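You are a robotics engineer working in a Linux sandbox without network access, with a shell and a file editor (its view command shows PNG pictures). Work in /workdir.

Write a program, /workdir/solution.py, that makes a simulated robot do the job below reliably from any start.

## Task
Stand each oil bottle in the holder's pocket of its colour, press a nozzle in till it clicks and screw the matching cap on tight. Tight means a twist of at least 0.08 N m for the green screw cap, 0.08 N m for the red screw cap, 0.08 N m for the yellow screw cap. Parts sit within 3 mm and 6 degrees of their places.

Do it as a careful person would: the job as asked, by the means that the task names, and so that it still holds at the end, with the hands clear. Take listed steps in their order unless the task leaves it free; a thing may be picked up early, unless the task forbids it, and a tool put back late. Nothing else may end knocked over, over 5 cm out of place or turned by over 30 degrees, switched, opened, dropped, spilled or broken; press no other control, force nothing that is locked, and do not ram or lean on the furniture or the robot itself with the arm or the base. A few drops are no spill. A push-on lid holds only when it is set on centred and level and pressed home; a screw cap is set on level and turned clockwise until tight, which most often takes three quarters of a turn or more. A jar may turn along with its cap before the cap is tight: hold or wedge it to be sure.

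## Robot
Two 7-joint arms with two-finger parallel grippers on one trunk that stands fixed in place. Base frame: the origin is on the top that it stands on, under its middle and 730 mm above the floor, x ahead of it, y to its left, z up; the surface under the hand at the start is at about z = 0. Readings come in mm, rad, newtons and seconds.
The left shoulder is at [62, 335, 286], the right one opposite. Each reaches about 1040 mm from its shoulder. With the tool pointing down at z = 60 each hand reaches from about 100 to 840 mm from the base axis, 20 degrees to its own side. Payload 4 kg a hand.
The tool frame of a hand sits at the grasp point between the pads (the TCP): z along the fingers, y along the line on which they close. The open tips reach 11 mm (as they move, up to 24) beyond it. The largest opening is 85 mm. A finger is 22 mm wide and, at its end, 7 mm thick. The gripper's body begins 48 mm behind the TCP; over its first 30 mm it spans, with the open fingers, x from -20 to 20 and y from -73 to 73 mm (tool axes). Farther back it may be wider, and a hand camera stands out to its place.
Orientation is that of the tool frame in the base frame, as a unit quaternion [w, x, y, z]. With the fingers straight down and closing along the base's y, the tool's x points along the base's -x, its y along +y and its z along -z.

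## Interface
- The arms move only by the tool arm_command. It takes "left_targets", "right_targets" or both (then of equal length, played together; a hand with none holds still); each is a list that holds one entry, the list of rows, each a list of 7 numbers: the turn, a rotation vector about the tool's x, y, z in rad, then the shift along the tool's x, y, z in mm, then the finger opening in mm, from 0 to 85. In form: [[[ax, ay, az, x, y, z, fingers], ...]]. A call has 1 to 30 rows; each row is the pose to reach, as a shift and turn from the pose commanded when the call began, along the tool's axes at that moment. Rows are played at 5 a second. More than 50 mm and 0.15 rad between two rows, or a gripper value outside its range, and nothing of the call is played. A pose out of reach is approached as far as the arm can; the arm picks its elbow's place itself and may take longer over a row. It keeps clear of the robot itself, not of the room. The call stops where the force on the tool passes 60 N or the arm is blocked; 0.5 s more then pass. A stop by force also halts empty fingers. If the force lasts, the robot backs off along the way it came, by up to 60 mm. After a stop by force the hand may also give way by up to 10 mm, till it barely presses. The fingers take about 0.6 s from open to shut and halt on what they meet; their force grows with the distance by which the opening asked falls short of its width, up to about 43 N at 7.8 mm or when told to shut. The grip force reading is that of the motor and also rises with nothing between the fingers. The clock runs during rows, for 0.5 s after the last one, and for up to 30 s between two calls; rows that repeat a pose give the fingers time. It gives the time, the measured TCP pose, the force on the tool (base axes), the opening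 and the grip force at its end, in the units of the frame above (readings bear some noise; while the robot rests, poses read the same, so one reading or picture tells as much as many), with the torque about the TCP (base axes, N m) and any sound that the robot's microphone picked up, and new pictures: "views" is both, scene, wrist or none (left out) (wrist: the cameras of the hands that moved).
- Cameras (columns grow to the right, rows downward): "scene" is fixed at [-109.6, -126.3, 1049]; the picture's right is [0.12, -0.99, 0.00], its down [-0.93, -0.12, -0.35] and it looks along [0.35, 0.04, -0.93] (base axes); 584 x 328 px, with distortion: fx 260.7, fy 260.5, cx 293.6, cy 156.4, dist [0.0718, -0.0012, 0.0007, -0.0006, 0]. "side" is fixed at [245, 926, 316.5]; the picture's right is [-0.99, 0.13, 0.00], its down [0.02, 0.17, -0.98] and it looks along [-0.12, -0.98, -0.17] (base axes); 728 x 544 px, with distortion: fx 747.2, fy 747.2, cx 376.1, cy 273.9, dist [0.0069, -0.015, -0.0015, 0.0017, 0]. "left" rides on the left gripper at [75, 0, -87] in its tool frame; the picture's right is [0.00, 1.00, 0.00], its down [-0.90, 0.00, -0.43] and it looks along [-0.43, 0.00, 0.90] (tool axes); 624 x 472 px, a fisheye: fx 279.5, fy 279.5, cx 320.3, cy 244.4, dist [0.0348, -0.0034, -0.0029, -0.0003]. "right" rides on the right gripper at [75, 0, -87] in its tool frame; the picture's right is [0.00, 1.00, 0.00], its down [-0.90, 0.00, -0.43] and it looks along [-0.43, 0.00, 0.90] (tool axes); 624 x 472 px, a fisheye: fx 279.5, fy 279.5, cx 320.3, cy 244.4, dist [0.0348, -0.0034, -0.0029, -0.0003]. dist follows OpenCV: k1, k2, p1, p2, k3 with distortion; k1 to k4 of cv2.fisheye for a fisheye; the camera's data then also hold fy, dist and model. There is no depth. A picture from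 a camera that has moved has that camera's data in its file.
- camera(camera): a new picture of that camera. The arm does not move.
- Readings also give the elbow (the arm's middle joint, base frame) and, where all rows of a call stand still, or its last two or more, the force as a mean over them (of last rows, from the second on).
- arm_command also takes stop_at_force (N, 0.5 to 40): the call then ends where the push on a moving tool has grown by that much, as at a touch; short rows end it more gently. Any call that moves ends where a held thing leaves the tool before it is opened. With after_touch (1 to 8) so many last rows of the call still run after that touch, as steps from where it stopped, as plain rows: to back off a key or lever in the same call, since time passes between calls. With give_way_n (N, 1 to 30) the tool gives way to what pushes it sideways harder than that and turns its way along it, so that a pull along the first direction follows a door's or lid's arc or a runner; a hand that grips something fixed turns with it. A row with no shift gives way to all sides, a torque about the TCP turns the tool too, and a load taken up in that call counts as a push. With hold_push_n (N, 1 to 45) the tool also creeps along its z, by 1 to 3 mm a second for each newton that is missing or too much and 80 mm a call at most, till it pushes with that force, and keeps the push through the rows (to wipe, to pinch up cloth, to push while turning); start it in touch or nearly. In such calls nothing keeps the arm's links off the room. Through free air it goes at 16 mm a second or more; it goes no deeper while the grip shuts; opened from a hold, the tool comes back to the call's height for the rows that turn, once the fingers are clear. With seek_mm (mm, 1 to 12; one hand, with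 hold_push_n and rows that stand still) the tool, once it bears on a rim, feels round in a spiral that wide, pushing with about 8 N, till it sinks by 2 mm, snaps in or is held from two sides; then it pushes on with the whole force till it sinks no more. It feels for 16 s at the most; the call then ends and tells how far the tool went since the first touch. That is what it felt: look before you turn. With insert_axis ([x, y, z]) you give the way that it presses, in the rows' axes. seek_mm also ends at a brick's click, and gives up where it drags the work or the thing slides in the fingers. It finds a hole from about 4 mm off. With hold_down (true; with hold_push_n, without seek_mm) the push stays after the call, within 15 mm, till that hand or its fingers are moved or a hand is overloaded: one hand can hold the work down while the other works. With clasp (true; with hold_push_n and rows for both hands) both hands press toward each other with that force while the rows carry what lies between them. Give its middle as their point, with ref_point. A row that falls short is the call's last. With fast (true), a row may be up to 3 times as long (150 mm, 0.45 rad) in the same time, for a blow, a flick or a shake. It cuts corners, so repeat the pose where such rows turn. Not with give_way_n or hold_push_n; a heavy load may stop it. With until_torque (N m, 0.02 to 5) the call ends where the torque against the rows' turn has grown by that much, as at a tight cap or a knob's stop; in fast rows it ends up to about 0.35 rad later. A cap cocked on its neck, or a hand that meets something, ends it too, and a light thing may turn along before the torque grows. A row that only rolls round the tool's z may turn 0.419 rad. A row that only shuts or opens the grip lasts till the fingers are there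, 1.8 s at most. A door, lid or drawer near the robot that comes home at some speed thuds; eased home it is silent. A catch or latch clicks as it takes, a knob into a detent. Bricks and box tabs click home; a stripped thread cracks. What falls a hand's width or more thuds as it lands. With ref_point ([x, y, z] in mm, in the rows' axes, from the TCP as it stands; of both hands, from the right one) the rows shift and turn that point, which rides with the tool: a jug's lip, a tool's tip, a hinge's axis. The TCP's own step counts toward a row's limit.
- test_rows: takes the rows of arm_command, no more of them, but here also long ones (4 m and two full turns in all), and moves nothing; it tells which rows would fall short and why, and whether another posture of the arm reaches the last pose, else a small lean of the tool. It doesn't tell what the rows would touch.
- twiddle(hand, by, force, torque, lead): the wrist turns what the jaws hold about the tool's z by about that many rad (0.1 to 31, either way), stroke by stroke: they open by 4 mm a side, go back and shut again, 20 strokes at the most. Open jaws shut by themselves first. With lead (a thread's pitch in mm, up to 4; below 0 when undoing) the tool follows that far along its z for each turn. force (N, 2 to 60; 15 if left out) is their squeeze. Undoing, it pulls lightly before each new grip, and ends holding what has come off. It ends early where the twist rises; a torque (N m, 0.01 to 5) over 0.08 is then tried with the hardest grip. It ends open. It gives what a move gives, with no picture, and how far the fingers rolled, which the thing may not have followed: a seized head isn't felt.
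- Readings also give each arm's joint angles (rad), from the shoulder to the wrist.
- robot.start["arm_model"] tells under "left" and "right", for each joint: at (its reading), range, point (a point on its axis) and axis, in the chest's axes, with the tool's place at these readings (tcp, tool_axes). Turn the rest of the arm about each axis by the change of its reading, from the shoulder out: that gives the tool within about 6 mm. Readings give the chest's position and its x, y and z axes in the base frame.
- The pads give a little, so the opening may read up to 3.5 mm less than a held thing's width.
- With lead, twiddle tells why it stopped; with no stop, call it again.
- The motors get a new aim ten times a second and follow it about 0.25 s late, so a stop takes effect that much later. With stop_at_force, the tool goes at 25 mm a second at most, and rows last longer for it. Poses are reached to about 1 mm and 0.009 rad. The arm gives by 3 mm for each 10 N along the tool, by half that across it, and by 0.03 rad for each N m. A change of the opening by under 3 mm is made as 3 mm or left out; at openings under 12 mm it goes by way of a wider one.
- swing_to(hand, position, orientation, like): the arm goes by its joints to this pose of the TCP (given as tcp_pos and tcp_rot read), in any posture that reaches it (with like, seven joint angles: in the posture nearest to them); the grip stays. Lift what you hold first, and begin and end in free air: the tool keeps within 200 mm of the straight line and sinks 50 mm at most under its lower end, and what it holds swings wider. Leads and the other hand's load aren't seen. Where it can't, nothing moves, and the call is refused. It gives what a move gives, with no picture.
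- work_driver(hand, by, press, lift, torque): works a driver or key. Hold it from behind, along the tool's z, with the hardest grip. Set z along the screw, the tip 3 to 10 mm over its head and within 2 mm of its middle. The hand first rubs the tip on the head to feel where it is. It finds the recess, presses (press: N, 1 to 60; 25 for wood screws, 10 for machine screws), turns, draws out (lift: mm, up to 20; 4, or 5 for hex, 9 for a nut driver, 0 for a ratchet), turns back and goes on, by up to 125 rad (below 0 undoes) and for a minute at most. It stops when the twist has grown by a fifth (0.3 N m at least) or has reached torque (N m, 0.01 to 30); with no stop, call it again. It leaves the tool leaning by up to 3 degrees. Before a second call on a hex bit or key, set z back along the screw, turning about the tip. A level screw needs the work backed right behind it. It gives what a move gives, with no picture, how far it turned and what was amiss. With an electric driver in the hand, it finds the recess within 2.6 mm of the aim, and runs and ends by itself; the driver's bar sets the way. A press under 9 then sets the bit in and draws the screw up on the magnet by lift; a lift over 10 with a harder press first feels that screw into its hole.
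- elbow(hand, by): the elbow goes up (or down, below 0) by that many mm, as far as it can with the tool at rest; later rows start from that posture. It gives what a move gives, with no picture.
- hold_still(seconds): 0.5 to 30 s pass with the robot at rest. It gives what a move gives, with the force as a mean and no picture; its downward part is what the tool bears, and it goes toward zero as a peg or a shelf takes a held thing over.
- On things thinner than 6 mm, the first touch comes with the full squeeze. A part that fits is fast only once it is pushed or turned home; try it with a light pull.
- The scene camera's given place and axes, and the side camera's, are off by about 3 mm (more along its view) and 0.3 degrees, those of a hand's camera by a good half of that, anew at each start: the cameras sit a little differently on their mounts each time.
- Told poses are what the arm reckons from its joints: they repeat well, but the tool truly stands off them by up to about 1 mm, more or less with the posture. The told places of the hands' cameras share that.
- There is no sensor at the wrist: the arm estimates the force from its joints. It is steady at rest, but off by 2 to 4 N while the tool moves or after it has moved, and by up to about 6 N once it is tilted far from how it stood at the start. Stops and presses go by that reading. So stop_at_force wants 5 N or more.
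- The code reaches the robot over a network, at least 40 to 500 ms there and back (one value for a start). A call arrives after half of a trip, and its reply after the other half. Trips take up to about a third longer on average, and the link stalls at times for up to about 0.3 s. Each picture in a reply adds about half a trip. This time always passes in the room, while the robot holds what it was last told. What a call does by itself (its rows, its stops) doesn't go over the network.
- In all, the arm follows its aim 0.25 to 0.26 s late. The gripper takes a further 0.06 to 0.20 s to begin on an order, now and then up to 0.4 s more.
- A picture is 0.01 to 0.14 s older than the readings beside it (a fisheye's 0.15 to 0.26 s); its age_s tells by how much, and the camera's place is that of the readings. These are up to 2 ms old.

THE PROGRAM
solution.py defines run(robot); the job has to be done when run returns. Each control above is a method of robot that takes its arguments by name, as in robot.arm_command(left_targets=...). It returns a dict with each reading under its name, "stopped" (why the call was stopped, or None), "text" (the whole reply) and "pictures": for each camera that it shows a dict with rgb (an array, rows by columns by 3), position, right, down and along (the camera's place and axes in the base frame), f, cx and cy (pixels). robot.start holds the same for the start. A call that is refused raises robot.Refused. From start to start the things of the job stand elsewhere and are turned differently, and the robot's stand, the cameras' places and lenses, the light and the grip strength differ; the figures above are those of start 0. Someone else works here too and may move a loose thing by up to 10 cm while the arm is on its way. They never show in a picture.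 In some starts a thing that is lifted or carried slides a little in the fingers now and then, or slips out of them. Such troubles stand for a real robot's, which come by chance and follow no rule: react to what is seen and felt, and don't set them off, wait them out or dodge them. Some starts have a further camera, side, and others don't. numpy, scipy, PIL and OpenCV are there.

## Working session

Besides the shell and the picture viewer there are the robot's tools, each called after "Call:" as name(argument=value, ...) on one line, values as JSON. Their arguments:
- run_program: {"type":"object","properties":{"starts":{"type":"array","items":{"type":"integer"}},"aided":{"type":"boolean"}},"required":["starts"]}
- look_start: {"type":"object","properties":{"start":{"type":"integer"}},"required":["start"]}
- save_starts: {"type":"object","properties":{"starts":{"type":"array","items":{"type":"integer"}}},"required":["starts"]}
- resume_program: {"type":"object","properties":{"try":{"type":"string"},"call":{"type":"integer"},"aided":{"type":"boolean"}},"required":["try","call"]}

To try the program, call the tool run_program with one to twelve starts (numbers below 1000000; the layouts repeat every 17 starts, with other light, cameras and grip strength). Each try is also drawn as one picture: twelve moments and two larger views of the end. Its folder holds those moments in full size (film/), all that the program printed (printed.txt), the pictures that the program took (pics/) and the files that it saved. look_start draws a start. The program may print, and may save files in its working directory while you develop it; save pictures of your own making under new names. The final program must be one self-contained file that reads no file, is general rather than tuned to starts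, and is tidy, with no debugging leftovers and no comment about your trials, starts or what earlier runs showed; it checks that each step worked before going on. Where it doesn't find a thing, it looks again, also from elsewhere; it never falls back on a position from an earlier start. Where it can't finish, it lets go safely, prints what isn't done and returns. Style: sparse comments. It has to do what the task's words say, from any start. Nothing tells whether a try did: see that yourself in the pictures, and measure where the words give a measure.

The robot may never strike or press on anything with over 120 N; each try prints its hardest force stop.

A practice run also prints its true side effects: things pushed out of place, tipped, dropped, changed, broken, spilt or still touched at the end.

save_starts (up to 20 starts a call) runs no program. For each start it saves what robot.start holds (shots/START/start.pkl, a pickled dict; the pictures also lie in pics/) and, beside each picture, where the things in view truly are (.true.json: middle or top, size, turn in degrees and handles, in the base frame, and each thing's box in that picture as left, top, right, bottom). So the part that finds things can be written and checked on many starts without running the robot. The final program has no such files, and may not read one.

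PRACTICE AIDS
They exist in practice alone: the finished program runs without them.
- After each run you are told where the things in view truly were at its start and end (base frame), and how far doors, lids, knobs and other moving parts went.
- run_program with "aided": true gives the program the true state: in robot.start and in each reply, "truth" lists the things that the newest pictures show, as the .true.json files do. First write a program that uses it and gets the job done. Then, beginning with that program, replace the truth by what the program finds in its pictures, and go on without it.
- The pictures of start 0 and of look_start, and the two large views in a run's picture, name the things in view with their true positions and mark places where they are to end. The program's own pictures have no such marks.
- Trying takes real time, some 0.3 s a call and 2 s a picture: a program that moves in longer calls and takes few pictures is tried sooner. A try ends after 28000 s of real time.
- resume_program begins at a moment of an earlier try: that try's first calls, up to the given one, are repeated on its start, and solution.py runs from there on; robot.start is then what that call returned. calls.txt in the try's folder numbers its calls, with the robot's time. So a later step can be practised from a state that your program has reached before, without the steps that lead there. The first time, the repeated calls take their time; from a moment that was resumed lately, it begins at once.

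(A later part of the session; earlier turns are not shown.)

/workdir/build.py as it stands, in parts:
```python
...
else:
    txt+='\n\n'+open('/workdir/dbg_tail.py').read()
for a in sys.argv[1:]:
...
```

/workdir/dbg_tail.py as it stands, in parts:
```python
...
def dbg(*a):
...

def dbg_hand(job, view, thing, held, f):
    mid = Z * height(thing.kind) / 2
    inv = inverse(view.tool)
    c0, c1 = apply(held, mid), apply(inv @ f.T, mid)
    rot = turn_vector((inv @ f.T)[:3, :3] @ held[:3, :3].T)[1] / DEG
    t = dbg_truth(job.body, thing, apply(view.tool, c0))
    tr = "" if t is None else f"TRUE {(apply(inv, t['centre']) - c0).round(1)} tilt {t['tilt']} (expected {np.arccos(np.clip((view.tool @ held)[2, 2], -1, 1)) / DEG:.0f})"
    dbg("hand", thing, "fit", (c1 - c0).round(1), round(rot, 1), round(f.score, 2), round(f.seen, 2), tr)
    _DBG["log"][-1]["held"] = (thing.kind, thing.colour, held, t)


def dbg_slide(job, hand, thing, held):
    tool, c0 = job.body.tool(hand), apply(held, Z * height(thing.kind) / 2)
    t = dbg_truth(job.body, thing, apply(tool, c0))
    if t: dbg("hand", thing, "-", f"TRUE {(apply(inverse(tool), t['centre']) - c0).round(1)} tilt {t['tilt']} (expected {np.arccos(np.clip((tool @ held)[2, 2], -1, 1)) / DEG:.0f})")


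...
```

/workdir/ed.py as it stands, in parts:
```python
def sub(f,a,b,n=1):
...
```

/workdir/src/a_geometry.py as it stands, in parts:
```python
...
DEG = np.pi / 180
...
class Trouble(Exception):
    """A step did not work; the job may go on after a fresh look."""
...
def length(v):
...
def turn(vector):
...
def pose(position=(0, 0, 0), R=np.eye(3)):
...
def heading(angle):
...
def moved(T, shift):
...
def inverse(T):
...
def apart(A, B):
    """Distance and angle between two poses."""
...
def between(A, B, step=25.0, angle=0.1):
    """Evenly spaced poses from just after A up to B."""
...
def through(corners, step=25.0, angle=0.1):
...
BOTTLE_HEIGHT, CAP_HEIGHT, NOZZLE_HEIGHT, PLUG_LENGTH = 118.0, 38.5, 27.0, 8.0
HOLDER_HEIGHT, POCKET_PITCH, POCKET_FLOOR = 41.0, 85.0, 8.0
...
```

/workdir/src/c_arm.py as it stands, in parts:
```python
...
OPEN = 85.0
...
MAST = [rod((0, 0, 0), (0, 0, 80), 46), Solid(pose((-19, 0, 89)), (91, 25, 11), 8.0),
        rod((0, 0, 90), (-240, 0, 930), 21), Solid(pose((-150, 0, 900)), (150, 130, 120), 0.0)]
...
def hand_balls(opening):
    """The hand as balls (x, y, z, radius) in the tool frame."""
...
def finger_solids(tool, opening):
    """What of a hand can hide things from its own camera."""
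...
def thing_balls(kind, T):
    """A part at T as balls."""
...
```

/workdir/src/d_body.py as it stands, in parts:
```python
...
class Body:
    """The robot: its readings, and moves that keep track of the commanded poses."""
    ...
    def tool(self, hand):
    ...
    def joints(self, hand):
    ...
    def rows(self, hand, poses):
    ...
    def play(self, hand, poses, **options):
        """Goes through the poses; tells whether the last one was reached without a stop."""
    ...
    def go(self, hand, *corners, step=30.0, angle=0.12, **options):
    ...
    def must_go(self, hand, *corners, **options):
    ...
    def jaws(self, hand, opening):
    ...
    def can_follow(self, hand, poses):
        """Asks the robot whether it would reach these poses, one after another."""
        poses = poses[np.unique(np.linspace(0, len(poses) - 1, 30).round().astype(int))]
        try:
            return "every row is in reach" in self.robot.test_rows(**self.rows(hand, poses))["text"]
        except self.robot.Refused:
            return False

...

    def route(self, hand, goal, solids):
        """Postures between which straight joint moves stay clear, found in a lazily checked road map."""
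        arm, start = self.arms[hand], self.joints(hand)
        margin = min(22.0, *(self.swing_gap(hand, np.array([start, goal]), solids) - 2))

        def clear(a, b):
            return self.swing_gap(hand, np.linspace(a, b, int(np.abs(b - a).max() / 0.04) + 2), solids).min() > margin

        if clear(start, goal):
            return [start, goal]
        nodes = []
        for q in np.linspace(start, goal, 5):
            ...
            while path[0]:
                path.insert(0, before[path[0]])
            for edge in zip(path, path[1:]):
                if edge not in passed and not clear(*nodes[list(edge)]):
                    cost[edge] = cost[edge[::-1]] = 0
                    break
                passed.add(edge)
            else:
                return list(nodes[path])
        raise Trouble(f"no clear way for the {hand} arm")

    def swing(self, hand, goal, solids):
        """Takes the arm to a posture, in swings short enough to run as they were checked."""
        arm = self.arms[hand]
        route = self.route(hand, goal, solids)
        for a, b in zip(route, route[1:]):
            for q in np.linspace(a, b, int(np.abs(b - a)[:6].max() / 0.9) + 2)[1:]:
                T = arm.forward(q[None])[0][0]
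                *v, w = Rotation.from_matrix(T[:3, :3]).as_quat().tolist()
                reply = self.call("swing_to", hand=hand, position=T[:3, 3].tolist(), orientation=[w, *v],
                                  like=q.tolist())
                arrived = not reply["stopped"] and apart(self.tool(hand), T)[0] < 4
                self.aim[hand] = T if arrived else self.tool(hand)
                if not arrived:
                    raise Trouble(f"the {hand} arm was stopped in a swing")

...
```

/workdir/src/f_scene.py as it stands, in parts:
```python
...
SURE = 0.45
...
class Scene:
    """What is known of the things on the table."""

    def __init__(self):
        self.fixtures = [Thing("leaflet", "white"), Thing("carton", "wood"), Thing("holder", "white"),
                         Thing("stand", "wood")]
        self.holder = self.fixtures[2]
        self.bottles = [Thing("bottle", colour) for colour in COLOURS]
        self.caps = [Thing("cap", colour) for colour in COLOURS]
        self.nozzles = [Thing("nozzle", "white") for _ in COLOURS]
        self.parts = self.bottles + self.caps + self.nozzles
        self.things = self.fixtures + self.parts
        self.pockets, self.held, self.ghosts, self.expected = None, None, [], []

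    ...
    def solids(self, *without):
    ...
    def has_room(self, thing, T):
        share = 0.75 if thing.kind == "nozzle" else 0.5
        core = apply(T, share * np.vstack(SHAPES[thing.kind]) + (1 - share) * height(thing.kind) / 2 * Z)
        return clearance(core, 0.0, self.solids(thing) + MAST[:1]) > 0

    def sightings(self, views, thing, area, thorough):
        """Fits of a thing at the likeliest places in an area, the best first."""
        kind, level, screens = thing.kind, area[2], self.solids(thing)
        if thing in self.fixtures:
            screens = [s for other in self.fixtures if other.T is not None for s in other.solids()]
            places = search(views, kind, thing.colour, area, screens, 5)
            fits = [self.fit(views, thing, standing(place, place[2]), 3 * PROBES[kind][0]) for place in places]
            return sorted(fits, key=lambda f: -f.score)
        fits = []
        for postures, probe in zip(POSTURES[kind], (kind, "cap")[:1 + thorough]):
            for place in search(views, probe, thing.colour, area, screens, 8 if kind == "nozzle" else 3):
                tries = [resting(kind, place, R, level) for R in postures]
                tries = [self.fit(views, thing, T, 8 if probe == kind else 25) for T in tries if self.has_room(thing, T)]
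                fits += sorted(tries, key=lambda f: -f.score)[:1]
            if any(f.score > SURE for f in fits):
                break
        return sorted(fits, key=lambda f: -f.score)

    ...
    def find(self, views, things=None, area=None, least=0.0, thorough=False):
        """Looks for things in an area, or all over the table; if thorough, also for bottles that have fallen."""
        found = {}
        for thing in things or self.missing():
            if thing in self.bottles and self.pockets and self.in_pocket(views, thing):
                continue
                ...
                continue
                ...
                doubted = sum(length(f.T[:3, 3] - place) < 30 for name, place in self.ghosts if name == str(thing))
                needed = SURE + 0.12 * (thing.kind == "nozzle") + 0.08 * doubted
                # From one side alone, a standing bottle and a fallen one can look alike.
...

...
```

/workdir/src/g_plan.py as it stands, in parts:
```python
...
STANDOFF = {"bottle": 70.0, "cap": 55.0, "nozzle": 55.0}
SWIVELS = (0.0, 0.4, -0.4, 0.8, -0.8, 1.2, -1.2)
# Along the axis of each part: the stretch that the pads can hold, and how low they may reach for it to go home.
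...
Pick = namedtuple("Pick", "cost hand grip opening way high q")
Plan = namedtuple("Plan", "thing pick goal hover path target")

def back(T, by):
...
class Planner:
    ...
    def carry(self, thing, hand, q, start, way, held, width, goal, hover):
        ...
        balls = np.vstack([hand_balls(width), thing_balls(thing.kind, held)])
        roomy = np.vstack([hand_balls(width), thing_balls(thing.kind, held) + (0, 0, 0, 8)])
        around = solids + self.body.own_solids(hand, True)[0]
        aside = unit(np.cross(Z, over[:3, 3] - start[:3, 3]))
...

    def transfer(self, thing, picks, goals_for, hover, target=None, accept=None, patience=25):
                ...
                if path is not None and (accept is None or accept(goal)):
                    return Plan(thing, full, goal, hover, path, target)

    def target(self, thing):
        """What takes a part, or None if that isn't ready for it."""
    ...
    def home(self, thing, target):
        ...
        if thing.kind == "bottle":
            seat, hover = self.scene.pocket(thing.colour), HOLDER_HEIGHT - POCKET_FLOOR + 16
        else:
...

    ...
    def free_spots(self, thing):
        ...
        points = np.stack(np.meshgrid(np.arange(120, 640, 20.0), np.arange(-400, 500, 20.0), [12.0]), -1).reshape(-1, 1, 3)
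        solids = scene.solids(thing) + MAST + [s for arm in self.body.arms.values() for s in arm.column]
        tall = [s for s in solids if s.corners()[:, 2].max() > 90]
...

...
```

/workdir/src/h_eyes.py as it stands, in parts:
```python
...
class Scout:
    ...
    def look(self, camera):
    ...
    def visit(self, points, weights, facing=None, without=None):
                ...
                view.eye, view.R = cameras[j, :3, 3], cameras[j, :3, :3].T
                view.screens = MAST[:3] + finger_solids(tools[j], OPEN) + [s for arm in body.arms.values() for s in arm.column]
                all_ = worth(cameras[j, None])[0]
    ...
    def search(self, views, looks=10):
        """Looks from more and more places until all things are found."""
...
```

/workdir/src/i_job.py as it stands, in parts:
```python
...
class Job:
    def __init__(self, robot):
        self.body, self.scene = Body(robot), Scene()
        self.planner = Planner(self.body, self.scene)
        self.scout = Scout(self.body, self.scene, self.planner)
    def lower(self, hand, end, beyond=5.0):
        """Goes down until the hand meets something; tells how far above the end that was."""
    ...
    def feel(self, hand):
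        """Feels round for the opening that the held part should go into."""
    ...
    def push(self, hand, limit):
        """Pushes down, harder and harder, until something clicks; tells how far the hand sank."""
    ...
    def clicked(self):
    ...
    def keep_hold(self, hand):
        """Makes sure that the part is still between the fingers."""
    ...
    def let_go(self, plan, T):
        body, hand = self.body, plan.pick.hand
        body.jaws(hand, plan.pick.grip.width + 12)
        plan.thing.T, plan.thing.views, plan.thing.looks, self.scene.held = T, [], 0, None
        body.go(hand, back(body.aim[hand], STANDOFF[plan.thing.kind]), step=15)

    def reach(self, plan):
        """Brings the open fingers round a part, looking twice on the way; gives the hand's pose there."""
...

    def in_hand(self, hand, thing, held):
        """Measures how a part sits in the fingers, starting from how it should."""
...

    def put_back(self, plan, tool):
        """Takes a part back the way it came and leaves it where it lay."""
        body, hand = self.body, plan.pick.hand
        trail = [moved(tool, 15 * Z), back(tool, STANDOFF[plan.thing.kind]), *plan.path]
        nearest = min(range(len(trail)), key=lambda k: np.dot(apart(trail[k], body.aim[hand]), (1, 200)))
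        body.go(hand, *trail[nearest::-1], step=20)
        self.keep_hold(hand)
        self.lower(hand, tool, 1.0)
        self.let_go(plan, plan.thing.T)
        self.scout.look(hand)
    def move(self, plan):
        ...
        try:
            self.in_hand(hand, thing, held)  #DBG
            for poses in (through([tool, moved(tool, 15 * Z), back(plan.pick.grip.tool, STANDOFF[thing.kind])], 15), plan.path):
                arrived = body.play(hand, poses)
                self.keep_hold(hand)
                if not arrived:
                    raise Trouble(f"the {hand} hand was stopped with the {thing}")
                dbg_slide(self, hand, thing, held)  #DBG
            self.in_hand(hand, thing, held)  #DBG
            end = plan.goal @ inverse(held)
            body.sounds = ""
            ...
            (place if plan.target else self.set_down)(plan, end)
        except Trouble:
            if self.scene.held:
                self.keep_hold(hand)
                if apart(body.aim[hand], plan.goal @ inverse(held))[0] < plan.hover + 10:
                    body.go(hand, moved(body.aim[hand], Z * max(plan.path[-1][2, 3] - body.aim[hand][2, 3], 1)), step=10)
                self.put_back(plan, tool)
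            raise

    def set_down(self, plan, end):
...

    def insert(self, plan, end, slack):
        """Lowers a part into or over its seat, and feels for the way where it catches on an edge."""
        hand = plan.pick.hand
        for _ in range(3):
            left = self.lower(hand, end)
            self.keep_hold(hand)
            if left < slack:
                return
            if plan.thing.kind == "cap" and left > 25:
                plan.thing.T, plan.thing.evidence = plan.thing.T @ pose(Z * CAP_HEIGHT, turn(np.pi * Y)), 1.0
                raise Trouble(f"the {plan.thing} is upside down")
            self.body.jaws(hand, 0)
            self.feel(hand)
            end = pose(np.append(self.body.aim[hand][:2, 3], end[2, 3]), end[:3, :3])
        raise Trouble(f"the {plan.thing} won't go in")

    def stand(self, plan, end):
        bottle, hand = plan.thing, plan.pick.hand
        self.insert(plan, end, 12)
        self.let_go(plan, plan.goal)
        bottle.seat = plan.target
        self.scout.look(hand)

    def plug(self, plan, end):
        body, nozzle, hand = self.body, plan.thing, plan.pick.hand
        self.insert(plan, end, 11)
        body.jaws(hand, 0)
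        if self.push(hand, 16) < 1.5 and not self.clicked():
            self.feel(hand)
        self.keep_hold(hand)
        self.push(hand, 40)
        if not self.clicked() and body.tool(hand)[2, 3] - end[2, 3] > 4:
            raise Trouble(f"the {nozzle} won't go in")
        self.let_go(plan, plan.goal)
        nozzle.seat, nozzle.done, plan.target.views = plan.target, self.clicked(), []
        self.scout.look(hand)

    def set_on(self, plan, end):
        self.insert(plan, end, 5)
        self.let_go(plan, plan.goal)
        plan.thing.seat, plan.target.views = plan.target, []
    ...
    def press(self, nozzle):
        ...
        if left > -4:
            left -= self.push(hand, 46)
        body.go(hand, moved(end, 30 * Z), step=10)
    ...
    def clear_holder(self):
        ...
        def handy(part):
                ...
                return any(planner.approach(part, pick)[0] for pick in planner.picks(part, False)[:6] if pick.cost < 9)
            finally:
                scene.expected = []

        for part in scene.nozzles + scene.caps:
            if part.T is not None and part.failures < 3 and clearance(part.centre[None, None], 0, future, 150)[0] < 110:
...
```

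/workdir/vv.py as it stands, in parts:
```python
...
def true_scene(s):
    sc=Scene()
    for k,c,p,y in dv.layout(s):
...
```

```bash
cd /workdir && grep -h -B4 -A4 "slipped out" runs/018*/out.txt runs/016*/out.txt | grep -v "^  # hand" | cut -c1-210 | head -90
```

```text
  .[65] t182.6 arm_command right  p[348.2, 216.4, 87.4] tilt0 F[-0.4, 2.2, 0.8] w28.1/19.9  
  # width 28.1 28.0
  .[68] t185.8 arm_command right  p[348.4, 215.3, 157.3] tilt0 F[-0.6, 0.5, -2.6] w25.2/0.1 stopped in row 6 (right hand): the held thing left the tool; the comma 
the red bottle slipped out of the right hand; trying again
  .[70] t190.5 arm_command right  p[348.4, 214.9, 204.4] tilt0 F[0.4, 0.9, -0.2] w25.2/0.0  
  # doubt red cap 0.0 0.83 0.0
  # lost red cap
  # doubt yellow cap 0.0 0.76 0.0
--
  .[119] t317.1 arm_command right  p[178.1, 299.2, 90.2] tilt20 F[-0.1, -1.2, 0.1] w28.1/20.3  
  # width 28.1 28.0
  .[122] t320.2 arm_command right  p[197.0, 285.7, 156.5] tilt20 F[0.9, -0.9, -0.3] w25.2/0.1 stopped in row 6 (right hand): the held thing left the tool; the comma 
the yellow bottle slipped out of the right hand; trying again
  .[124] t325.0 arm_command right  p[196.7, 285.2, 206.6] tilt20 F[-1.6, -0.1, 0.7] w25.2/0.1  
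  .[127] t331.3 swing_to right  p[472.7, 12.8, 294.2] tilt14 F[-0.9, 1.5, -0.6] w25.2/0.0 dq 0.02  
  .[128] t335.7 swing_to right  p[485.7, -324.1, 362.3] tilt7 F[0.4, 1.4, 0.8] w25.2/0.1 dq 0.01  
  .[129] t340.2 swing_to right  p[294.3, -529.5, 405.4] tilt0 F[-0.3, 0.2, -0.2] w25.2/0.1 dq 0.20  
--
  .[107] t249.6 arm_command left  p[184.3, 0.3, 27.7] tilt20 F[1.4, 1.6, 0.3] w17.9/16.7  
  # width 17.9 18.0
  .[110] t253.3 arm_command left  p[167.1, -8.6, 80.0] tilt20 F[0.9, 1.1, 0.2] w14.0/0.1 stopped in row 5 (left hand): the held thing left the tool; the comman 
the white nozzle slipped out of the left hand; trying again
  .[112] t259.5 arm_command left  p[167.0, -8.4, 206.9] tilt20 F[0.1, 0.6, -0.9] w14.0/0.0  
  .[115] t267.9 swing_to left  p[350.9, 137.0, 270.9] tilt15 F[1.2, -0.1, -0.1] w14.0/0.0 dq 0.04  
  .[116] t273.0 swing_to left  p[392.3, 353.7, 337.1] tilt8 F[0.0, -1.2, -0.2] w14.0/0.0 dq 0.05  
  .[117] t278.1 swing_to left  p[294.8, 530.5, 405.6] tilt0 F[0.0, 1.0, -0.6] w14.0/0.1 dq 0.34  
--
  .[205] t455.5 arm_command left  p[133.5, -50.4, 79.7] tilt20 F[2.5, 1.4, -0.4] w17.9/16.8  
  .[206] t457.4 arm_command left  p[134.8, -7.9, 99.4] tilt22 F[1.2, -0.4, -0.8] w15.1/0.0 stopped in row 6 (left hand): the held thing left the tool; the comman 
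the white nozzle slipped out of the left hand; trying again
  .[208] t463.2 arm_command left  p[134.4, -7.6, 209.7] tilt22 F[0.2, -0.7, -0.7] w15.1/0.1  
  .[211] t470.4 swing_to left  p[331.5, 122.3, 274.2] tilt16 F[-0.6, -0.8, -1.3] w15.1/0.1 dq 0.01  
  .[212] t475.0 swing_to left  p[389.1, 340.1, 339.6] tilt9 F[0.0, -1.1, -1.1] w15.1/0.1 dq 0.07  
  .[213] t479.5 swing_to left  p[294.9, 530.1, 405.8] tilt0 F[1.5, -1.0, -1.9] w15.1/0.0 dq 0.30  
--
  .[80] t185.5 arm_command left  p[222.5, 354.9, 143.3] tilt40 F[1.1, -2.7, -0.6] w28.1/17.6  
  .[81] t187.1 arm_command left  p[225.8, 349.3, 233.0] tilt40 F[1.0, 0.7, 0.6] w24.9/0.0 stopped in row 5 (left hand): the held thing left the tool; the comman {'heard': 'thud'}
the red bottle slipped out of the left hand; trying again
  .[85] t200.3 swing_to left  p[295.5, 530.4, 405.6] tilt0 F[-0.6, -2.7, -0.4] w24.9/0.1 dq 0.04  
  .[88] t205.1 arm_command left  p[295.3, 530.1, 405.8] tilt0 F[-0.1, -0.9, 0.3] w84.7/0.0  
  .[89] t208.4 swing_to left  p[300.1, 460.4, 260.1] tilt0 F[0.8, -0.6, 0.2] w84.7/0.0 dq 0.08  
  .[92] t214.1 swing_to left  p[307.7, 302.1, 260.4] tilt0 F[-0.8, 0.1, 0.5] w84.7/0.1 dq 0.01  
--
  .[114] t221.9 arm_command right  p[384.5, 262.0, 79.6] tilt20 F[-1.0, 1.1, 0.9] w7.2/2.5  
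  .[117] t223.6 arm_command right  p[384.2, 261.6, 79.6] tilt20 F[0.4, 0.5, 1.3] w0.0/40.1 stopped in row 1 (right hand): the held thing left the tool; the comma 
the white nozzle slipped out of the right hand; trying again
  .[119] t229.2 arm_command right  p[384.5, 261.8, 206.5] tilt20 F[-0.5, -0.2, 1.8] w0.0/39.9  
  .[122] t234.0 swing_to right  p[558.9, -226.1, 328.5] tilt6 F[0.4, 2.4, 0.1] w0.0/40.2 dq 0.04  
  .[123] t236.8 swing_to right  p[294.9, -530.4, 405.8] tilt0 F[0.6, 0.8, 1.3] w0.0/39.8 dq 0.09  
  .[124] t238.6 swing_to left  p[295.0, 529.9, 405.7] tilt0 F[-0.7, -0.6, 0.0] w85.1/0.0 dq 0.43  
--
  .[184] t349.3 arm_command right  p[180.7, 57.9, 83.6] tilt16 F[-2.0, 1.0, -0.1] w17.6/51.0  
  .[187] t354.2 arm_command right  p[234.2, 172.2, 174.5] tilt75 F[-1.6, 2.4, 2.4] w0.0/40.6 stopped in row 16 (right hand): the held thing left the tool; the comm {'heard': 'thud'}
the white nozzle slipped out of the right hand; trying again
  .[189] t359.4 arm_command right  p[234.4, 172.2, 258.0] tilt75 F[-0.6, 2.5, 2.0] w0.0/40.7  
  .[192] t364.2 swing_to right  p[433.8, -65.3, 367.8] tilt62 F[0.6, 4.5, 0.7] w0.0/40.7 dq 0.03  
  .[193] t367.3 swing_to right  p[414.3, -385.4, 367.7] tilt33 F[-0.6, 2.0, 2.1] w0.0/40.9 dq 0.00  
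  .[194] t370.2 swing_to right  p[294.6, -529.6, 405.8] tilt0 F[-0.4, 2.4, 1.0] w0.0/40.9 dq 0.17  
```

```bash
cd /workdir && cat > t_low.py <<'E'
import glob,re,sys,collections
res=collections.defaultdict(list)
for d in sorted(glob.glob(f'runs/{sys.argv[1]}*')):
    cur=None
    for l in open(d+'/out.txt'):
        m=re.search(r'===== \w+ (\w+) \w+ to (\w+)',l)
        if m: cur=[]; res[m[1] if m[2]!='None' else 'aside'].append((d[-7:],cur))
        elif 'twiddle' in l or 'trying again' in l: cur=None
        elif cur is not None:
            m=re.search(r'# (lower|push) (\S+)( True)?',l)
            if m: cur.append(m[1][0]+m[2]+('*' if m[3] else ''))
            if 'seek_mm' in l: cur.append('S')
for k,v in res.items():
    print(k,len(v))
    odd=[(d,' '.join(c)) for d,c in v if c and (('S' in c) or (k!='nozzle' and abs(float(c[0][1:]))>2) or (k=='nozzle' and (not c[-1].endswith('*') or not 2<float(c[0][1:])<7)))]
    for o in odd: print('   ',*o)
E
python3 t_low.py '01[78]'
```

```text
aside 37
bottle 78
    start56 l2.3
    start41 l21.7 S l21.7 S l21.1 S l21.2
    start58 l3.6
    start66 l6.6
nozzle 89
    start46 l6.3 p1.1 S p5.6*
    start46 l6.0 p1.1 S p6.3*
    start49 l4.9 p0.8 S p5.5*
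    start51 l5.6 p0.4 S p8.6*
    start51 l0.5 p3.3 p2.8*
    start52 l3.3 p1.1 S p6.6 l2.4 p3.1*
    start52 l5.7 p0.2 S p5.0*
    start53 l6.5 p0.9 S p5.2*
    start54 l5.3 p0.4 S p6.0*
    start58 l-0.2
    start58 l0.3
    start58 l-0.3
    start58 l0.1
    start58 l0.1
    start58 l-0.7
    start58 l-0.5
    start59 l4.9 p1.3 S p5.8*
    start59 l6.3 p0.7 S p4.6*
    start60 l5.4 p1.3 S p4.1*
    start65 l5.0 p1.4 S p3.8*
    start65 l5.8 p1.3 S p20.7*
    start68 l4.6 p1.4 S p3.2*
    start68 l5.9 p1.0 S p6.0*
cap 75
    start46 l18.3 S l-1.5 l-0.2
    start49 l18.2 S l-0.8 l0.1
    start51 l18.2 S l18.1 S l-0.9 l0.4
    start52 l17.9 S l-1.1 l-0.1
    start56 l-2.9 l-0.6
    start60 l19.7 S l19.8 S l19.5 S l0.1
    start68 l18.6 S l18.6 S l18.6 S l0.5
```

```bash
cd /workdir && grep -n -B24 -A6 "push 20.7" runs/018_start65/out.txt | cut -c1-220; grep -n -B14 -A3 "push 2.8 True" runs/017_start51/out.txt | cut -c1-200 | head -40
```

```text
195-  # hand white nozzle fit [0.1 0.  0.6] 0.1 0.82 0.81 TRUE [0.3 0.2 0.7] tilt 1 (expected 0)
196-  .[200] t398.6 arm_command left {'stop_at_force': 6} p[190.3, -64.5, 148.8] tilt80 F[0.6, 1.1, -2.3] w17.5/19.0 stopped in row 6 (left hand): the force on the tool changed by as much 
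197-  # lower 5.8
198-  .[201] t400.1 arm_command left  p[190.3, -64.5, 148.8] tilt80 F[0.6, 1.0, -2.1] w17.5/40.8  
199-  .[202] t401.5 arm_command left  p[190.3, -64.7, 148.6] tilt80 F[0.2, 1.3, 2.6] w17.5/41.4  
200-  .[203] t402.9 arm_command left  p[190.3, -64.8, 148.4] tilt80 F[-0.4, 1.8, 7.1] w17.5/40.2  
201-  .[204] t404.1 arm_command left  p[190.4, -64.9, 148.1] tilt81 F[-1.0, 2.3, 10.4] w17.5/40.4  
202-  .[205] t405.4 arm_command left  p[190.5, -65.1, 147.5] tilt81 F[-0.5, 3.0, 14.2] w17.5/41.1  
203-  .[206] t406.3 arm_command left  p[190.7, -65.0, 147.8] tilt80 F[1.6, 1.7, -1.4] w17.5/40.8  
204-  # push 1.3 False
205-  .[207] t423.6 arm_command left {'hold_push_n': 12, 'seek_mm': 4, 'insert_axis': [0.9842739778085576, 0.0008700565536759748, 0.17664648202133135]} p[189.6, -65.0, 146.3] tilt80 F[-0.7, -0.4, 6.9] w17.5/40.9  {'the l
206-  .[208] t424.9 arm_command left  p[189.5, -66.0, 146.2] tilt81 F[-1.4, -1.8, 11.9] w17.5/40.8  
207-  .[209] t426.2 arm_command left  p[189.4, -66.1, 146.1] tilt81 F[-2.1, -1.4, 16.2] w17.5/40.9  
208-  .[210] t427.5 arm_command left  p[189.3, -66.2, 145.9] tilt81 F[-2.4, -0.6, 20.3] w17.5/40.7  
209-  .[211] t428.9 arm_command left  p[189.1, -66.4, 144.9] tilt81 F[-1.2, -1.1, 22.7] w17.5/40.1  
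210-  .[212] t430.2 arm_command left  p[189.0, -66.5, 144.2] tilt81 F[-3.8, -1.8, 25.4] w17.5/41.0  
211-  .[213] t431.5 arm_command left  p[188.9, -66.7, 143.1] tilt82 F[-2.2, -0.9, 26.6] w17.1/40.4  
212-  .[214] t432.8 arm_command left  p[189.3, -66.8, 141.9] tilt82 F[-3.3, -0.6, 30.7] w17.1/40.5  
213-  .[215] t434.1 arm_command left  p[188.7, -66.7, 140.8] tilt82 F[-3.6, -1.3, 32.4] w17.1/41.0  
214-  .[216] t435.4 arm_command left  p[188.4, -66.9, 140.3] tilt82 F[-4.9, 0.5, 34.7] w17.1/40.3  
215-  .[217] t436.7 arm_command left  p[188.1, -67.0, 139.0] tilt82 F[-6.0, -0.1, 37.5] w17.1/40.7  
216-  .[218] t438.0 arm_command left  p[188.1, -67.2, 137.3] tilt82 F[-6.6, -1.3, 38.7] w17.1/40.8  
217-  .[219] t439.2 arm_command left  p[186.2, -67.4, 125.6] tilt81 F[-7.5, -1.3, 21.1] w5.6/11.4  {'heard': 'snap'}
218-  .[220] t440.1 arm_command left  p[186.1, -67.5, 125.8] tilt81 F[-1.5, 1.6, 8.2] w5.6/10.6  
219:  # push 20.7 True
220-  .[221] t442.9 arm_command left  p[184.6, -67.5, 125.8] tilt81 F[0.8, 0.5, -2.5] w30.1/0.1  
221-  .[222] t444.4 arm_command left  p[138.1, -90.8, 131.3] tilt80 F[-0.1, -0.4, -2.4] w30.1/0.1  
222-  # ===== green cap left to green bottle tilts 40 50
223-  .[225] t449.0 arm_command left  p[205.4, -89.7, 265.0] tilt80 F[0.7, -0.5, -2.6] w30.1/0.0  
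224-  .[226] t452.0 swing_to left  p[228.8, -109.6, 235.4] tilt44 F[-0.8, -0.2, -1.1] w30.1/0.0 dq 0.01  
225-  .[227] t454.8 swing_to left  p[145.9, -117.3, 280.2] tilt39 F[-0.7, -1.9, -0.5] w30.1/0.0 dq 0.00  
208-  .[218] t481.7 arm_command left  p[227.0, -43.8, 147.7] tilt40 F[1.0, -2.2, 2.8] w17.6/48.1  
209-  .[219] t483.2 arm_command left  p[227.2, -44.2, 147.6] tilt40 F[0.4, -0.1, 8.5] w17.6/47.9  
210-  .[220] t484.8 arm_command left  p[226.6, -44.5, 146.6] tilt41 F[-0.3, -1.5, 11.1] w17.6/47.5  
211-  .[221] t486.3 arm_command left  p[226.5, -44.5, 146.0] tilt41 F[0.2, 0.2, 14.8] w17.6/48.0  
212-  .[222] t487.9 arm_command left  p[226.5, -44.3, 145.0] tilt41 F[0.3, 1.2, 18.8] w17.6/48.4  
213-  .[223] t489.0 arm_command left  p[226.6, -43.8, 145.3] tilt40 F[0.6, -2.3, -0.3] w17.6/47.1  
214-  # push 3.3 False
215-  .[224] t490.5 arm_command left  p[226.7, -44.1, 145.2] tilt40 F[0.3, -1.8, 3.9] w17.6/47.6  
216-  .[225] t492.0 arm_command left  p[226.7, -44.1, 145.1] tilt41 F[0.2, -1.9, 8.3] w17.6/48.2  
217-  .[226] t493.6 arm_command left  p[226.8, -44.0, 145.0] tilt41 F[0.2, -0.7, 12.9] w17.6/48.6  
218-  .[227] t495.1 arm_command left  p[227.0, -44.2, 144.3] tilt41 F[-0.1, -0.4, 15.5] w17.6/48.4  
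219-  .[228] t496.6 arm_command left  p[227.0, -44.1, 143.0] tilt41 F[0.0, 0.2, 20.0] w17.6/48.2  
220-  .[229] t498.1 arm_command left  p[227.0, -44.1, 142.5] tilt41 F[0.2, 2.9, 24.6] w17.6/47.7  {'heard': 'snap'}
221-  .[230] t499.3 arm_command left  p[226.9, -43.4, 142.8] tilt40 F[-0.2, -3.1, 0.6] w17.6/48.1  
222:  # push 2.8 True
223-  .[231] t501.2 arm_command left  p[227.1, -43.5, 142.8] tilt40 F[0.3, -2.4, -0.6] w30.4/0.1  
224-  .[232] t503.0 arm_command left  p[258.2, -26.0, 185.3] tilt40 F[-1.6, -3.1, -1.5] w30.4/0.1  
225-  # ===== green cap left to green bottle tilts 33 60
```

```bash
cd /workdir && cat > t_click.py <<'E'
import glob,re,sys
for d in sorted(glob.glob(f'runs/{sys.argv[1]}*')):
    prev=None; out=[]
    for l in open(d+'/out.txt'):
        m=re.search(r'tilt(\d+) F\[[^,]+,[^,]+, ([^\]]+)\] w([\d.]+)',l)
        if m:
            if 'snap' in l: out.append(f"{prev:.0f}/{float(m[2]):.0f}@{m[1]}"+('P' if float(m[3])<3 else '')+('S' if 'seek' in l else ''))
            prev=float(m[2])
    print(d[-7:],*out)
E
python3 t_click.py '01[678]'
```

```text
start34 33/30@72 28/24@71 24/21@71
start35 17/18@71 32/30@41 26/22@71
start36 26/24@81 21/20@61
start37 32/26@71 17/18@81 13/13@61
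start38 22/18@71 17/16@81
start39 19/19@81 19/22@71 18/17@81
start40 15/13@71 20/19@71 15/17@61
start41 23/18@71 14/13@71
start42 26/25@31 17/15@71
start43 16/19@71 18/18@61
start44 17/14@71 17/15@71 20/18@41
start45 29/26@82 17/16@81
start46 29/26@71 27/25@81 20/18@71
start47 12/12@71 15/12@81 19/15@71
start48 20/18@81 15/14@71 12/14@71
start49 17/18@40 23/21@61 33/32@82
start50 15/14@81 29/26@71 21/24@81
start51 23/27@72 31/26@71 20/25@41
start52 24/24@1P 16/19@42 13/12@71
start53 25/20@81 23/20@81 29/29@61
start54 15/13@71 16/15@71 25/23@61
start55 19/16@81 17/16@81 31/28@71
start56 21/18@70 19/19@81 20/20@81
start57 22/19@71 19/16@71 17/17@61
start41 14/14@71 21/17@71 19/17@81
start58 15/14@81 17/17@71
start59 12/15@41 34/32@71 25/22@81
start60 9/11@70 23/20@71 25/22@71
start61 16/17@70 15/14@30 25/23@81
start62 20/18@81 21/19@71 14/13@71
start63
start64 24/23@82 33/4@80 10/13@71
start65 21/17@81 17/14@71 39/21@81
start66 19/16@71 18/16@61 18/19@40
start67 21/18@71 20/21@1P 22/20@81
start68 17/13@71 19/23@61 29/28@41
```

```bash
cd /workdir && cat jumps.py; python3 jumps.py '01[678]' 2>&1 | cut -c1-200 | head -70
```

```text
# things that moved while no hand was near them
import sys,glob,pickle,numpy as np
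for d in sorted(glob.glob(f'/workdir/runs/{sys.argv[1]}*')):
    L=pickle.load(open(d+'/log.pkl','rb')); last={}; out=[]
    for k,r in enumerate(L):
        tcps=[np.array(r[h+'_tcp_pos']) for h in('left','right')]
        names={}
        for t in r.get('truth') or []: names.setdefault(t['name'],[]).append(np.array(t['centre']))
        for n,ps in names.items():
            known=last.setdefault(n,[])
            for p in ps:
                near=min([np.linalg.norm(p-c) for c in tcps]+[np.linalg.norm(p-np.array(L[max(k-1,0)][h+'_tcp_pos'])) for h in('left','right')])<75
                ds=[np.linalg.norm(p-q) for q in known]
                if ds and min(ds)<8: known[int(np.argmin(ds))]=p; continue
                if len(known)<(3 if n=='white nozzle' else 1): known.append(p); continue
                cand=[i for i,q in enumerate(known) if min(np.linalg.norm(q-x) for x in ps)>=8] or range(len(known))
                i=min(cand,key=lambda i:ds[i])
                if not near: out.append(f"[{k}] t{r['t']:.0f} {r.get('call')} {n.split()[0]} {n.split()[-1]} {known[i].astype(int).tolist()}->{p.astype(int).tolist()}")
                known[i]=p
    print(d.split('/')[-1],'; '.join(out[:7]))
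016_start34 [446] t841 arm_command red cap [140, -183, 14]->[192, -204, 14]; [447] t842 hold_still red cap [192, -204, 14]->[207, -202, 14]
016_start35 [242] t485 arm_command green cap [675, -319, 14]->[725, -306, 14]; [243] t486 hold_still green cap [725, -306, 14]->[755, -311, 14]
016_start36 
016_start37 
016_start38 
016_start39 [155] t358 hold_still white nozzle [213, -89, 9]->[253, -112, 9]
016_start40 
016_start41 [22] t69 arm_command green cap [195, 197, 14]->[149, 176, 14]; [23] t70 hold_still green cap [149, 176, 14]->[112, 157, 14]; [115] t223 hold_still white nozzle [400, 235, 23]->[429, 178, 9
016_start42 
016_start43 
016_start44 
016_start45 
017_start46 
017_start47 
017_start48 
017_start49 [201] t354 arm_command white nozzle [61, -172, 9]->[-27, -188, 9]
017_start50 [139] t289 arm_command white nozzle [177, -86, 9]->[147, 14, 9]
017_start51 
017_start52 
017_start53 
017_start54 
017_start55 
017_start56 
017_start57 
018_start41 [68] t186 arm_command hibiscus bottle [349, 216, 59]->[338, 113, 15]; [68] t186 arm_command red cap [371, 47, 14]->[347, 24, 14]; [68] t186 arm_command yellow cap [395, 133, 14]->[427, 118
018_start58 [91] t208 arm_command white nozzle [369, 291, 9]->[368, 241, 9]; [92] t209 hold_still white nozzle [368, 241, 9]->[379, 224, 9]; [111] t257 hold_still white nozzle [165, -28, 10]->[166, -4
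018_start59 [81] t187 arm_command hibiscus bottle [211, 348, 113]->[335, 414, 31]; [82] t191 hold_still hibiscus bottle [335, 414, 31]->[333, 413, 23]; [154] t341 arm_command white nozzle [59, -182, 9
018_start60 
018_start61 [145] t256 arm_command white nozzle [63, -82, 9]->[57, -88, 9]; [146] t257 hold_still white nozzle [57, -88, 9]->[7, -120, 9]
018_start62 [186] t361 arm_command white nozzle [170, 65, 9]->[115, 108, 9]
018_start63 
018_start64 [109] t266 arm_command white nozzle [343, 105, 9]->[343, 78, 9]; [110] t268 hold_still white nozzle [343, 78, 9]->[339, 47, 9]
018_start65 
018_start66 
018_start67 
018_start68 
```

```bash
cd /workdir && cat ed.py && cat > e1.py <<'E'
from ed import sub
# fixtures: only the best fit counts
sub('f_scene.py','''            return sorted(fits, key=lambda f: -f.score)
        fits = []
''','''            return sorted(fits, key=lambda f: -f.score * (f.seen > 0.2))[:1]
        fits = []
''')
sub('f_scene.py','''needed = SURE + 0.12 * (thing.kind == "nozzle") + 0.08 * doubted''','''needed = SURE + 0.12 * (thing.kind in ("nozzle", "holder")) + 0.08 * doubted''')
sub('f_scene.py','''    def __init__(self):
        self.fixtures''','''    def __init__(self, posts):
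        self.posts = posts
        self.fixtures''')
sub('f_scene.py','''self.solids(thing) + MAST[:1]) > 0''','''self.solids(thing) + self.posts) > 0''')
sub('i_job.py','''        self.body, self.scene = Body(robot), Scene()
''','''        self.body = Body(robot)
        self.scene = Scene(MAST[:1] + [solid for arm in self.body.arms.values() for solid in arm.column])
''')
sub('g_plan.py','''scene.solids(thing) + MAST + [s for arm in self.body.arms.values() for s in arm.column]''','''scene.solids(thing) + MAST + scene.posts''')
sub('h_eyes.py','''MAST[:3] + finger_solids(tools[j], OPEN) + [s for arm in body.arms.values() for s in arm.column]''','''MAST[:3] + finger_solids(tools[j], OPEN) + self.scene.posts''')
# routes
sub('d_body.py','''    def route(self, hand, goal, solids):
        """Postures between which straight joint moves stay clear, found in a lazily checked road map."""
        arm, start = self.arms[hand], self.joints(hand)
        margin = min(22.0, *''','''    def route(self, hand, goal, solids, margin):
        """Postures between which straight joint moves stay clear, from a lazily checked random road map, or None."""
        arm, start = self.arms[hand], self.joints(hand)
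        margin = min(margin, *''')
sub('d_body.py','''                return list(nodes[path])
        raise Trouble(f"no clear way for the {hand} arm")
''','''                return list(nodes[path])
''')
sub('d_body.py','''        route = self.route(hand, goal, solids)
''','''        route = next(filter(None, (self.route(hand, goal, solids, margin) for margin in np.linspace(22, 12, 8))), None)
        if route is None:
            raise Trouble(f"no clear way for the {hand} arm")
''')
# room for a bottle that slides down
sub('g_plan.py','''HOLDER_HEIGHT - POCKET_FLOOR + 16''','''HOLDER_HEIGHT - POCKET_FLOOR + 14 + SLIDE''')
sub('g_plan.py','''SWIVELS =''','''SLIDE = 22.0
SWIVELS =''')
sub('g_plan.py','''        roomy = np.vstack([hand_balls(width), thing_balls(thing.kind, held) + (0, 0, 0, 8)])
''','''        slid = [thing_balls(thing.kind, back(held, by)) for by in (0, SLIDE)[:1 + (thing.kind == "bottle")]]
        roomy = np.vstack([hand_balls(width), np.vstack(slid) + (0, 0, 0, 8)])
''')
# job
sub('i_job.py','''        trail = [moved(tool, 15 * Z), back(tool, STANDOFF[plan.thing.kind]), *plan.path]
        nearest = min(range(len(trail)), key=lambda k: np.dot(apart(trail[k], body.aim[hand]), (1, 200)))
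        body.go(hand, *trail[nearest::-1], step=20)
        self.keep_hold(hand)
        self.lower(hand, tool, 1.0)
''','''        trail = [back(tool, STANDOFF[plan.thing.kind]), *plan.path]
        nearest = min(range(len(trail)), key=lambda k: np.dot(apart(trail[k], body.aim[hand]), (1, 200)))
        body.go(hand, *trail[nearest::-1], step=20)
        self.keep_hold(hand)
        self.lower(hand, moved(tool, 10 * Z), 0.0)
        self.lower(hand, pose(np.append(body.aim[hand][:2, 3], tool[2, 3]), tool[:3, :3]), 1.0)
''')
sub('i_job.py','''            for poses in (through([tool, moved(tool, 15 * Z), back(plan.pick.grip.tool, STANDOFF[thing.kind])], 15), plan.path):
                arrived = body.play(hand, poses)
                self.keep_hold(hand)
                if not arrived:
                    raise Trouble(f"the {hand} hand was stopped with the {thing}")
                dbg_slide(self, hand, thing, held)  #DBG
            self.in_hand(hand, thing, held)  #DBG
''','''            body.go(hand, moved(tool, 15 * Z), step=15)
            self.keep_hold(hand)
            start = back(plan.pick.grip.tool, STANDOFF[thing.kind])
            arrived = body.play(hand, np.concatenate([between(body.aim[hand], start, 15), plan.path]))
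            self.keep_hold(hand)
            if not arrived:
                self.planner.failed.append(plan.pick)
                raise Trouble(f"the {hand} hand was stopped with the {thing}")
            dbg_slide(self, hand, thing, held)  #DBG
''')
sub('i_job.py','''            self.in_hand(hand, thing, held)  #DBG
''','')
sub('i_job.py','''        except Trouble:
            if self.scene.held:
                self.keep_hold(hand)
                if apart(body.aim[hand], plan.goal @ inverse(held))[0] < plan.hover + 10:
                    body.go(hand, moved(body.aim[hand], Z * max(plan.path[-1][2, 3] - body.aim[hand][2, 3], 1)), step=10)
                self.put_back(plan, tool)
            raise
''','''        finally:
            if self.scene.held:
                self.put_back(plan, tool)
''')
sub('i_job.py','''        body, hand = self.body, plan.pick.hand
        trail =''','''        body, hand = self.body, plan.pick.hand
        self.keep_hold(hand)
        to_hover = (plan.path[-1] - body.aim[hand])[:3, 3]
        if length(to_hover[:2]) < 12 and to_hover[2] > 1:
            body.go(hand, moved(body.aim[hand], to_hover * Z), step=10)
        trail =''')
s=open('src/i_job.py').read()
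a=s.index('    def in_hand('); b=s.index('    def put_back(')
s=s[:a]+s[b:]
a=s.index('    def insert('); b=s.index('    def set_on(')
s=s[:a]+'''    def insert(self, plan, end, slack):
        """Lowers a part into or over its seat; where it catches on an edge, tries a little to each side."""
        body, thing, hand = self.body, plan.thing, plan.pick.hand
        for side in [0 * Z] + [3 * heading(a * DEG) for a in (0, 180, 60, 240, 120, 300)]:
            if side.any():
                clear = moved(body.aim[hand], 4 * Z)
                body.must_go(hand, clear, moved(end, side + Z * (clear[2, 3] - end[2, 3])))
            left = self.lower(hand, moved(end, side))
            self.keep_hold(hand)
            if left < -4:
                raise Trouble(f"the {thing} missed the {plan.target}")
            if left < slack:
                return
            if thing.kind == "cap" and left > 25:
                thing.T, thing.evidence = thing.T @ pose(Z * CAP_HEIGHT, turn(np.pi * Y)), 1.0
                raise Trouble(f"the {thing} is upside down")
        raise Trouble(f"the {thing} won't go in")

    def stand(self, plan, end):
        self.insert(plan, end, SLIDE + 5)
        self.let_go(plan, plan.goal)
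        plan.thing.seat = plan.target
        self.scout.look(plan.pick.hand)

    def plug(self, plan, end):
        """Pushes a nozzle in as hard as a grip on its collar allows; what is left is done from above."""
        body, nozzle, hand = self.body, plan.thing, plan.pick.hand
        self.insert(plan, end, 11)
        body.jaws(hand, 0)
        if self.push(hand, 16) < 1.5 and not self.clicked():
            self.feel(hand)
        self.keep_hold(hand)
        self.push(hand, 26)
        if not self.clicked() and body.tool(hand)[2, 3] - end[2, 3] > 5:
            raise Trouble(f"the {nozzle} won't go in")
        self.let_go(plan, plan.goal)
        nozzle.seat, nozzle.done, plan.target.views = plan.target, self.clicked(), plan.target.views[:2]
        self.scout.look(hand)

'''+s[b:]
s=s.replace('self.push(hand, 46)','self.push(hand, 50)')
open('src/i_job.py','w').write(s)
E
python3 e1.py; sed -i 's/sc=Scene()/sc=Scene(MAST[:1])/' vv.py; grep -n "Scene()" *.py | grep -v solution
```

```text
def sub(f,a,b,n=1):
    f='/workdir/src/'+f if '/' not in f and f[1]=='_' else f
    s=open(f).read(); assert s.count(a)>=1,(f,a); open(f,'w').write(s.replace(a,b) if n==0 else s.replace(a,b,n))
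e1.py:14:sub('i_job.py','''        self.body, self.scene = Body(robot), Scene()
t_end2.py:7:    seen=pickle.load(open(f'v/scene{s}.pkl','rb')); sc=Scene()
t_find.py:4:    V=views_of(dv.load(f'007_start{s}')); lay=dv.layout(s); sc=Scene(); t0=time.time(); sc.find(V); out=f'{s} {time.time()-t0:.0f}s'
t_plan.py:4:    sc=Scene(); lay=dv.layout(s); f=next((f'v/scene{k}.pkl' for k in dv.SURVEYS if k%17==s),None)
```

```bash
cd /workdir && grep -n "\.hover\b" src/*.py; cat build.py; sed -i 's/Scene()/Scene(MAST[:1])/' t_plan.py t_find.py; python3 - <<'E'
from ed import sub
sub('g_plan.py','"thing pick goal hover path target"','"thing pick goal path target"')
sub('g_plan.py','Plan(thing, full, goal, hover, path, target)','Plan(thing, full, goal, path, target)')
sub('d_body.py','''            return "every row is in reach" in self.robot.test_rows(**self.rows(hand, poses))["text"]
''','''            text = self.robot.test_rows(**self.rows(hand, poses))["text"]
            dbg("test_rows", text[:400]) if "every row is in reach" not in text else 0  #DBG
            return "every row is in reach" in text
''')
s=open('dbg_tail.py').read()
a=s.index('def dbg_hand'); b=s.index('def dbg_slide')
s=s[:a]+s[b:]
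s=s.replace('''    if t: dbg("hand", thing, "-",''','''    if t and thing.kind != "bottle":
        b = min((b for b in job.body.reading["truth"] if "bottle" in b["name"]), key=lambda b: length(np.subtract(b["centre"], t["centre"])[:2]), default=None)
        if b: dbg("off", thing.kind, *np.subtract(t["centre"], b["centre"])[:2])
    if t: dbg("hand", thing, "-",''')
open('dbg_tail.py','w').write(s)
E
cat t_plan.py; (time python3 t_plan.py 0 1 2 3 4 5 6 7 8) 2>&1 | cut -c1-250 | tail -30
```

```text
src/i_job.py:246:        hand, end = self.hover(bottle, bottle.T[2, 3] + NOZZLE_HOME + NOZZLE_HEIGHT + tip_reach(0), 0)
src/i_job.py:271:        hand, grip = self.hover(bottle, bottle.T[2, 3] + CAP_LOOSE + CAP_HEIGHT, 44)
import sys,glob,re
final='final' in sys.argv
txt=''.join(open(f).read() for f in sorted(glob.glob('/workdir/src/*.py')))
if final:
    txt=''.join(l for l in txt.splitlines(True) if '#DBG' not in l)
else:
    txt+='\n\n'+open('/workdir/dbg_tail.py').read()
for a in sys.argv[1:]:
    if a.endswith('.py'): txt+='\n\n'+open(a).read()
open('/workdir/solution.py','w').write(txt.rstrip()+'\n')
compile(txt,'solution.py','exec')
exec(open('/workdir/vv.py').read())
import os
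def scene_of(s,rng):
    sc=Scene(MAST[:1]); lay=dv.layout(s); f=next((f'v/scene{k}.pkl' for k in dv.SURVEYS if k%17==s),None)
    seen=dv.pickle.load(open(f,'rb')) if f else []
    for k,c,p,y in lay:
        t=next(t for t in sc.things if t.kind==k and t.colour==c and t.T is None)
        if k in('cap','nozzle'):
            a=y*DEG+rng.integers(4)*np.pi/2
            for kk,cc,T in seen:
                if T is not None and kk==k and length(T[:2,3]-p[:2])<25 and abs(T[2,2])<.5: a=np.arctan2(T[1,2],T[0,2])+(rng.integers(2)*np.pi if k=='cap' else 0)
            t.T=resting(k,p,frame(Z,heading(a)))
        else: t.T=standing(p,y*DEG)
    sc.pockets=dict(green=-85,red=0,yellow=85); return sc
def simulate(sc,b):
    job=Job(b.robot); job.scene=sc; P=job.planner=Planner(job.body,sc); out=['']; t0=time.time()
    def move(plan):
        k=plan.pick; e=plan.goal@inverse(k.grip.T)@k.grip.tool; t=plan.thing
        out[0]+=f" {'' if plan.target else '*'}{t.kind[0]}{k.hand[0].upper()}{np.arccos(-k.grip.tool[2,2].clip(-1,1))/DEG:.0f}/{np.arccos(-e[2,2].clip(-1,1))/DEG:.0f}"
        t.T=plan.goal; t.seat=plan.target; t.done=bool(plan.target); P.last_hand=k.hand
        if t.kind=='cap' and t.done: out[0]+=P.from_above(t.seat,155,44)[0][0]
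    job.move=move; job.scout.inspect=lambda t:0
    try:
        for _ in range(20):
            if not job.advance(): break
    except Trouble as e: out[0]+=' FAIL '+str(e)
    return f'{time.time()-t0:.0f}s'+out[0]
if __name__=='__main__':
  for s in map(int,sys.argv[1:]):
    b=Body(FakeRobot(dv.pickle.load(open(f'shots/{s%17}/start.pkl','rb'))))
    print(s,simulate(scene_of(s%17,np.random.default_rng(s)),b),flush=True)
0 82s bR10/10 bR10/10 bR10/10 nR30/60 nR30/60 *cL10/10 *cL10/10 *nL20/20 nL20/70 cL33/60l *cL10/10 cL18/80l *cL15/15 cR25/70r
1 8s bL10/10 bL0/0 bL0/0 nL20/70 nR50/40 nR20/70 cR40/50r cR33/60r cR30/60r
2 17s *nL0/0 bR10/10 bR10/10 bL0/0 nL10/80 nR16/80 *nL10/10 nR20/70 cR33/60r cR42/50r *cL10/10 cL30/60r
3 10s bR0/0 bR0/0 bR10/10 nL20/70 nL20/70 *nL10/10 nL20/70 cR30/60r cL40/50l cL10/80r
4 9s *nL15/15 bR20/20 bR20/20 bL0/0 nL20/70 nR16/80 nL20/70 cL20/70l cR40/50r *cL20/20 cL33/60l
5 7s bR10/10 bL30/30 bR0/0 nR10/80 nL20/70 *nL30/30 nL16/80 cL30/60l cL30/60l cL20/70l
6 8s bR20/20 bL10/10 bL0/0 nL20/70 nL20/70 *nL0/0 nL20/70 cR20/70l cR33/60r cR30/60r
7 9s bR20/20 bR0/0 bR20/20 nR20/70 nR16/80 nR20/70 cR30/60r cL40/50l cL20/70l
8 50s bR0/0 bL40/40 bR10/10 nR60/30 *nR10/10 nR20/70 *nR16/16 nR20/70 cR10/80r cR30/60r cR40/50r

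real	3m19.661s
user	3m18.525s
sys	0m1.061s
```

```bash
cd /workdir && cat > exp_drop.py <<'E'
_play, _begin, _X = Body.play, dbg_begin, {}


def dbg_begin(job):
    _begin(job)
    rng = np.random.default_rng(int(abs(sum(job.body.robot.start["left_tcp_pos"])) * 10))
    _X.update(job=job, n=0, rng=rng, at={int(rng.integers(0, 3)), int(rng.integers(4, 7)), int(rng.integers(8, 11))})


def _dropping(self, hand, poses, **options):
    job = _X["job"]
    if job.scene.held and not options and _sys._getframe(1).f_code.co_name == "move":
        _X["n"] += 1
        if _X["n"] - 1 in _X["at"]:
            k = int(_X["rng"].integers(1, len(poses) + 1))
            _play(self, hand, poses[:k])
            w = self.opening[hand]
            print(f"DROP {job.scene.held} at {self.tool(hand)[:3, 3].round()} {k}/{len(poses)}")
            self.jaws(hand, w + 14)
            self.jaws(hand, w + 14)
            self.jaws(hand, w)
            return False
    return _play(self, hand, poses, **options)


Body.play = _dropping
E
python3 build.py exp_drop.py
```

```text
(no output)
```

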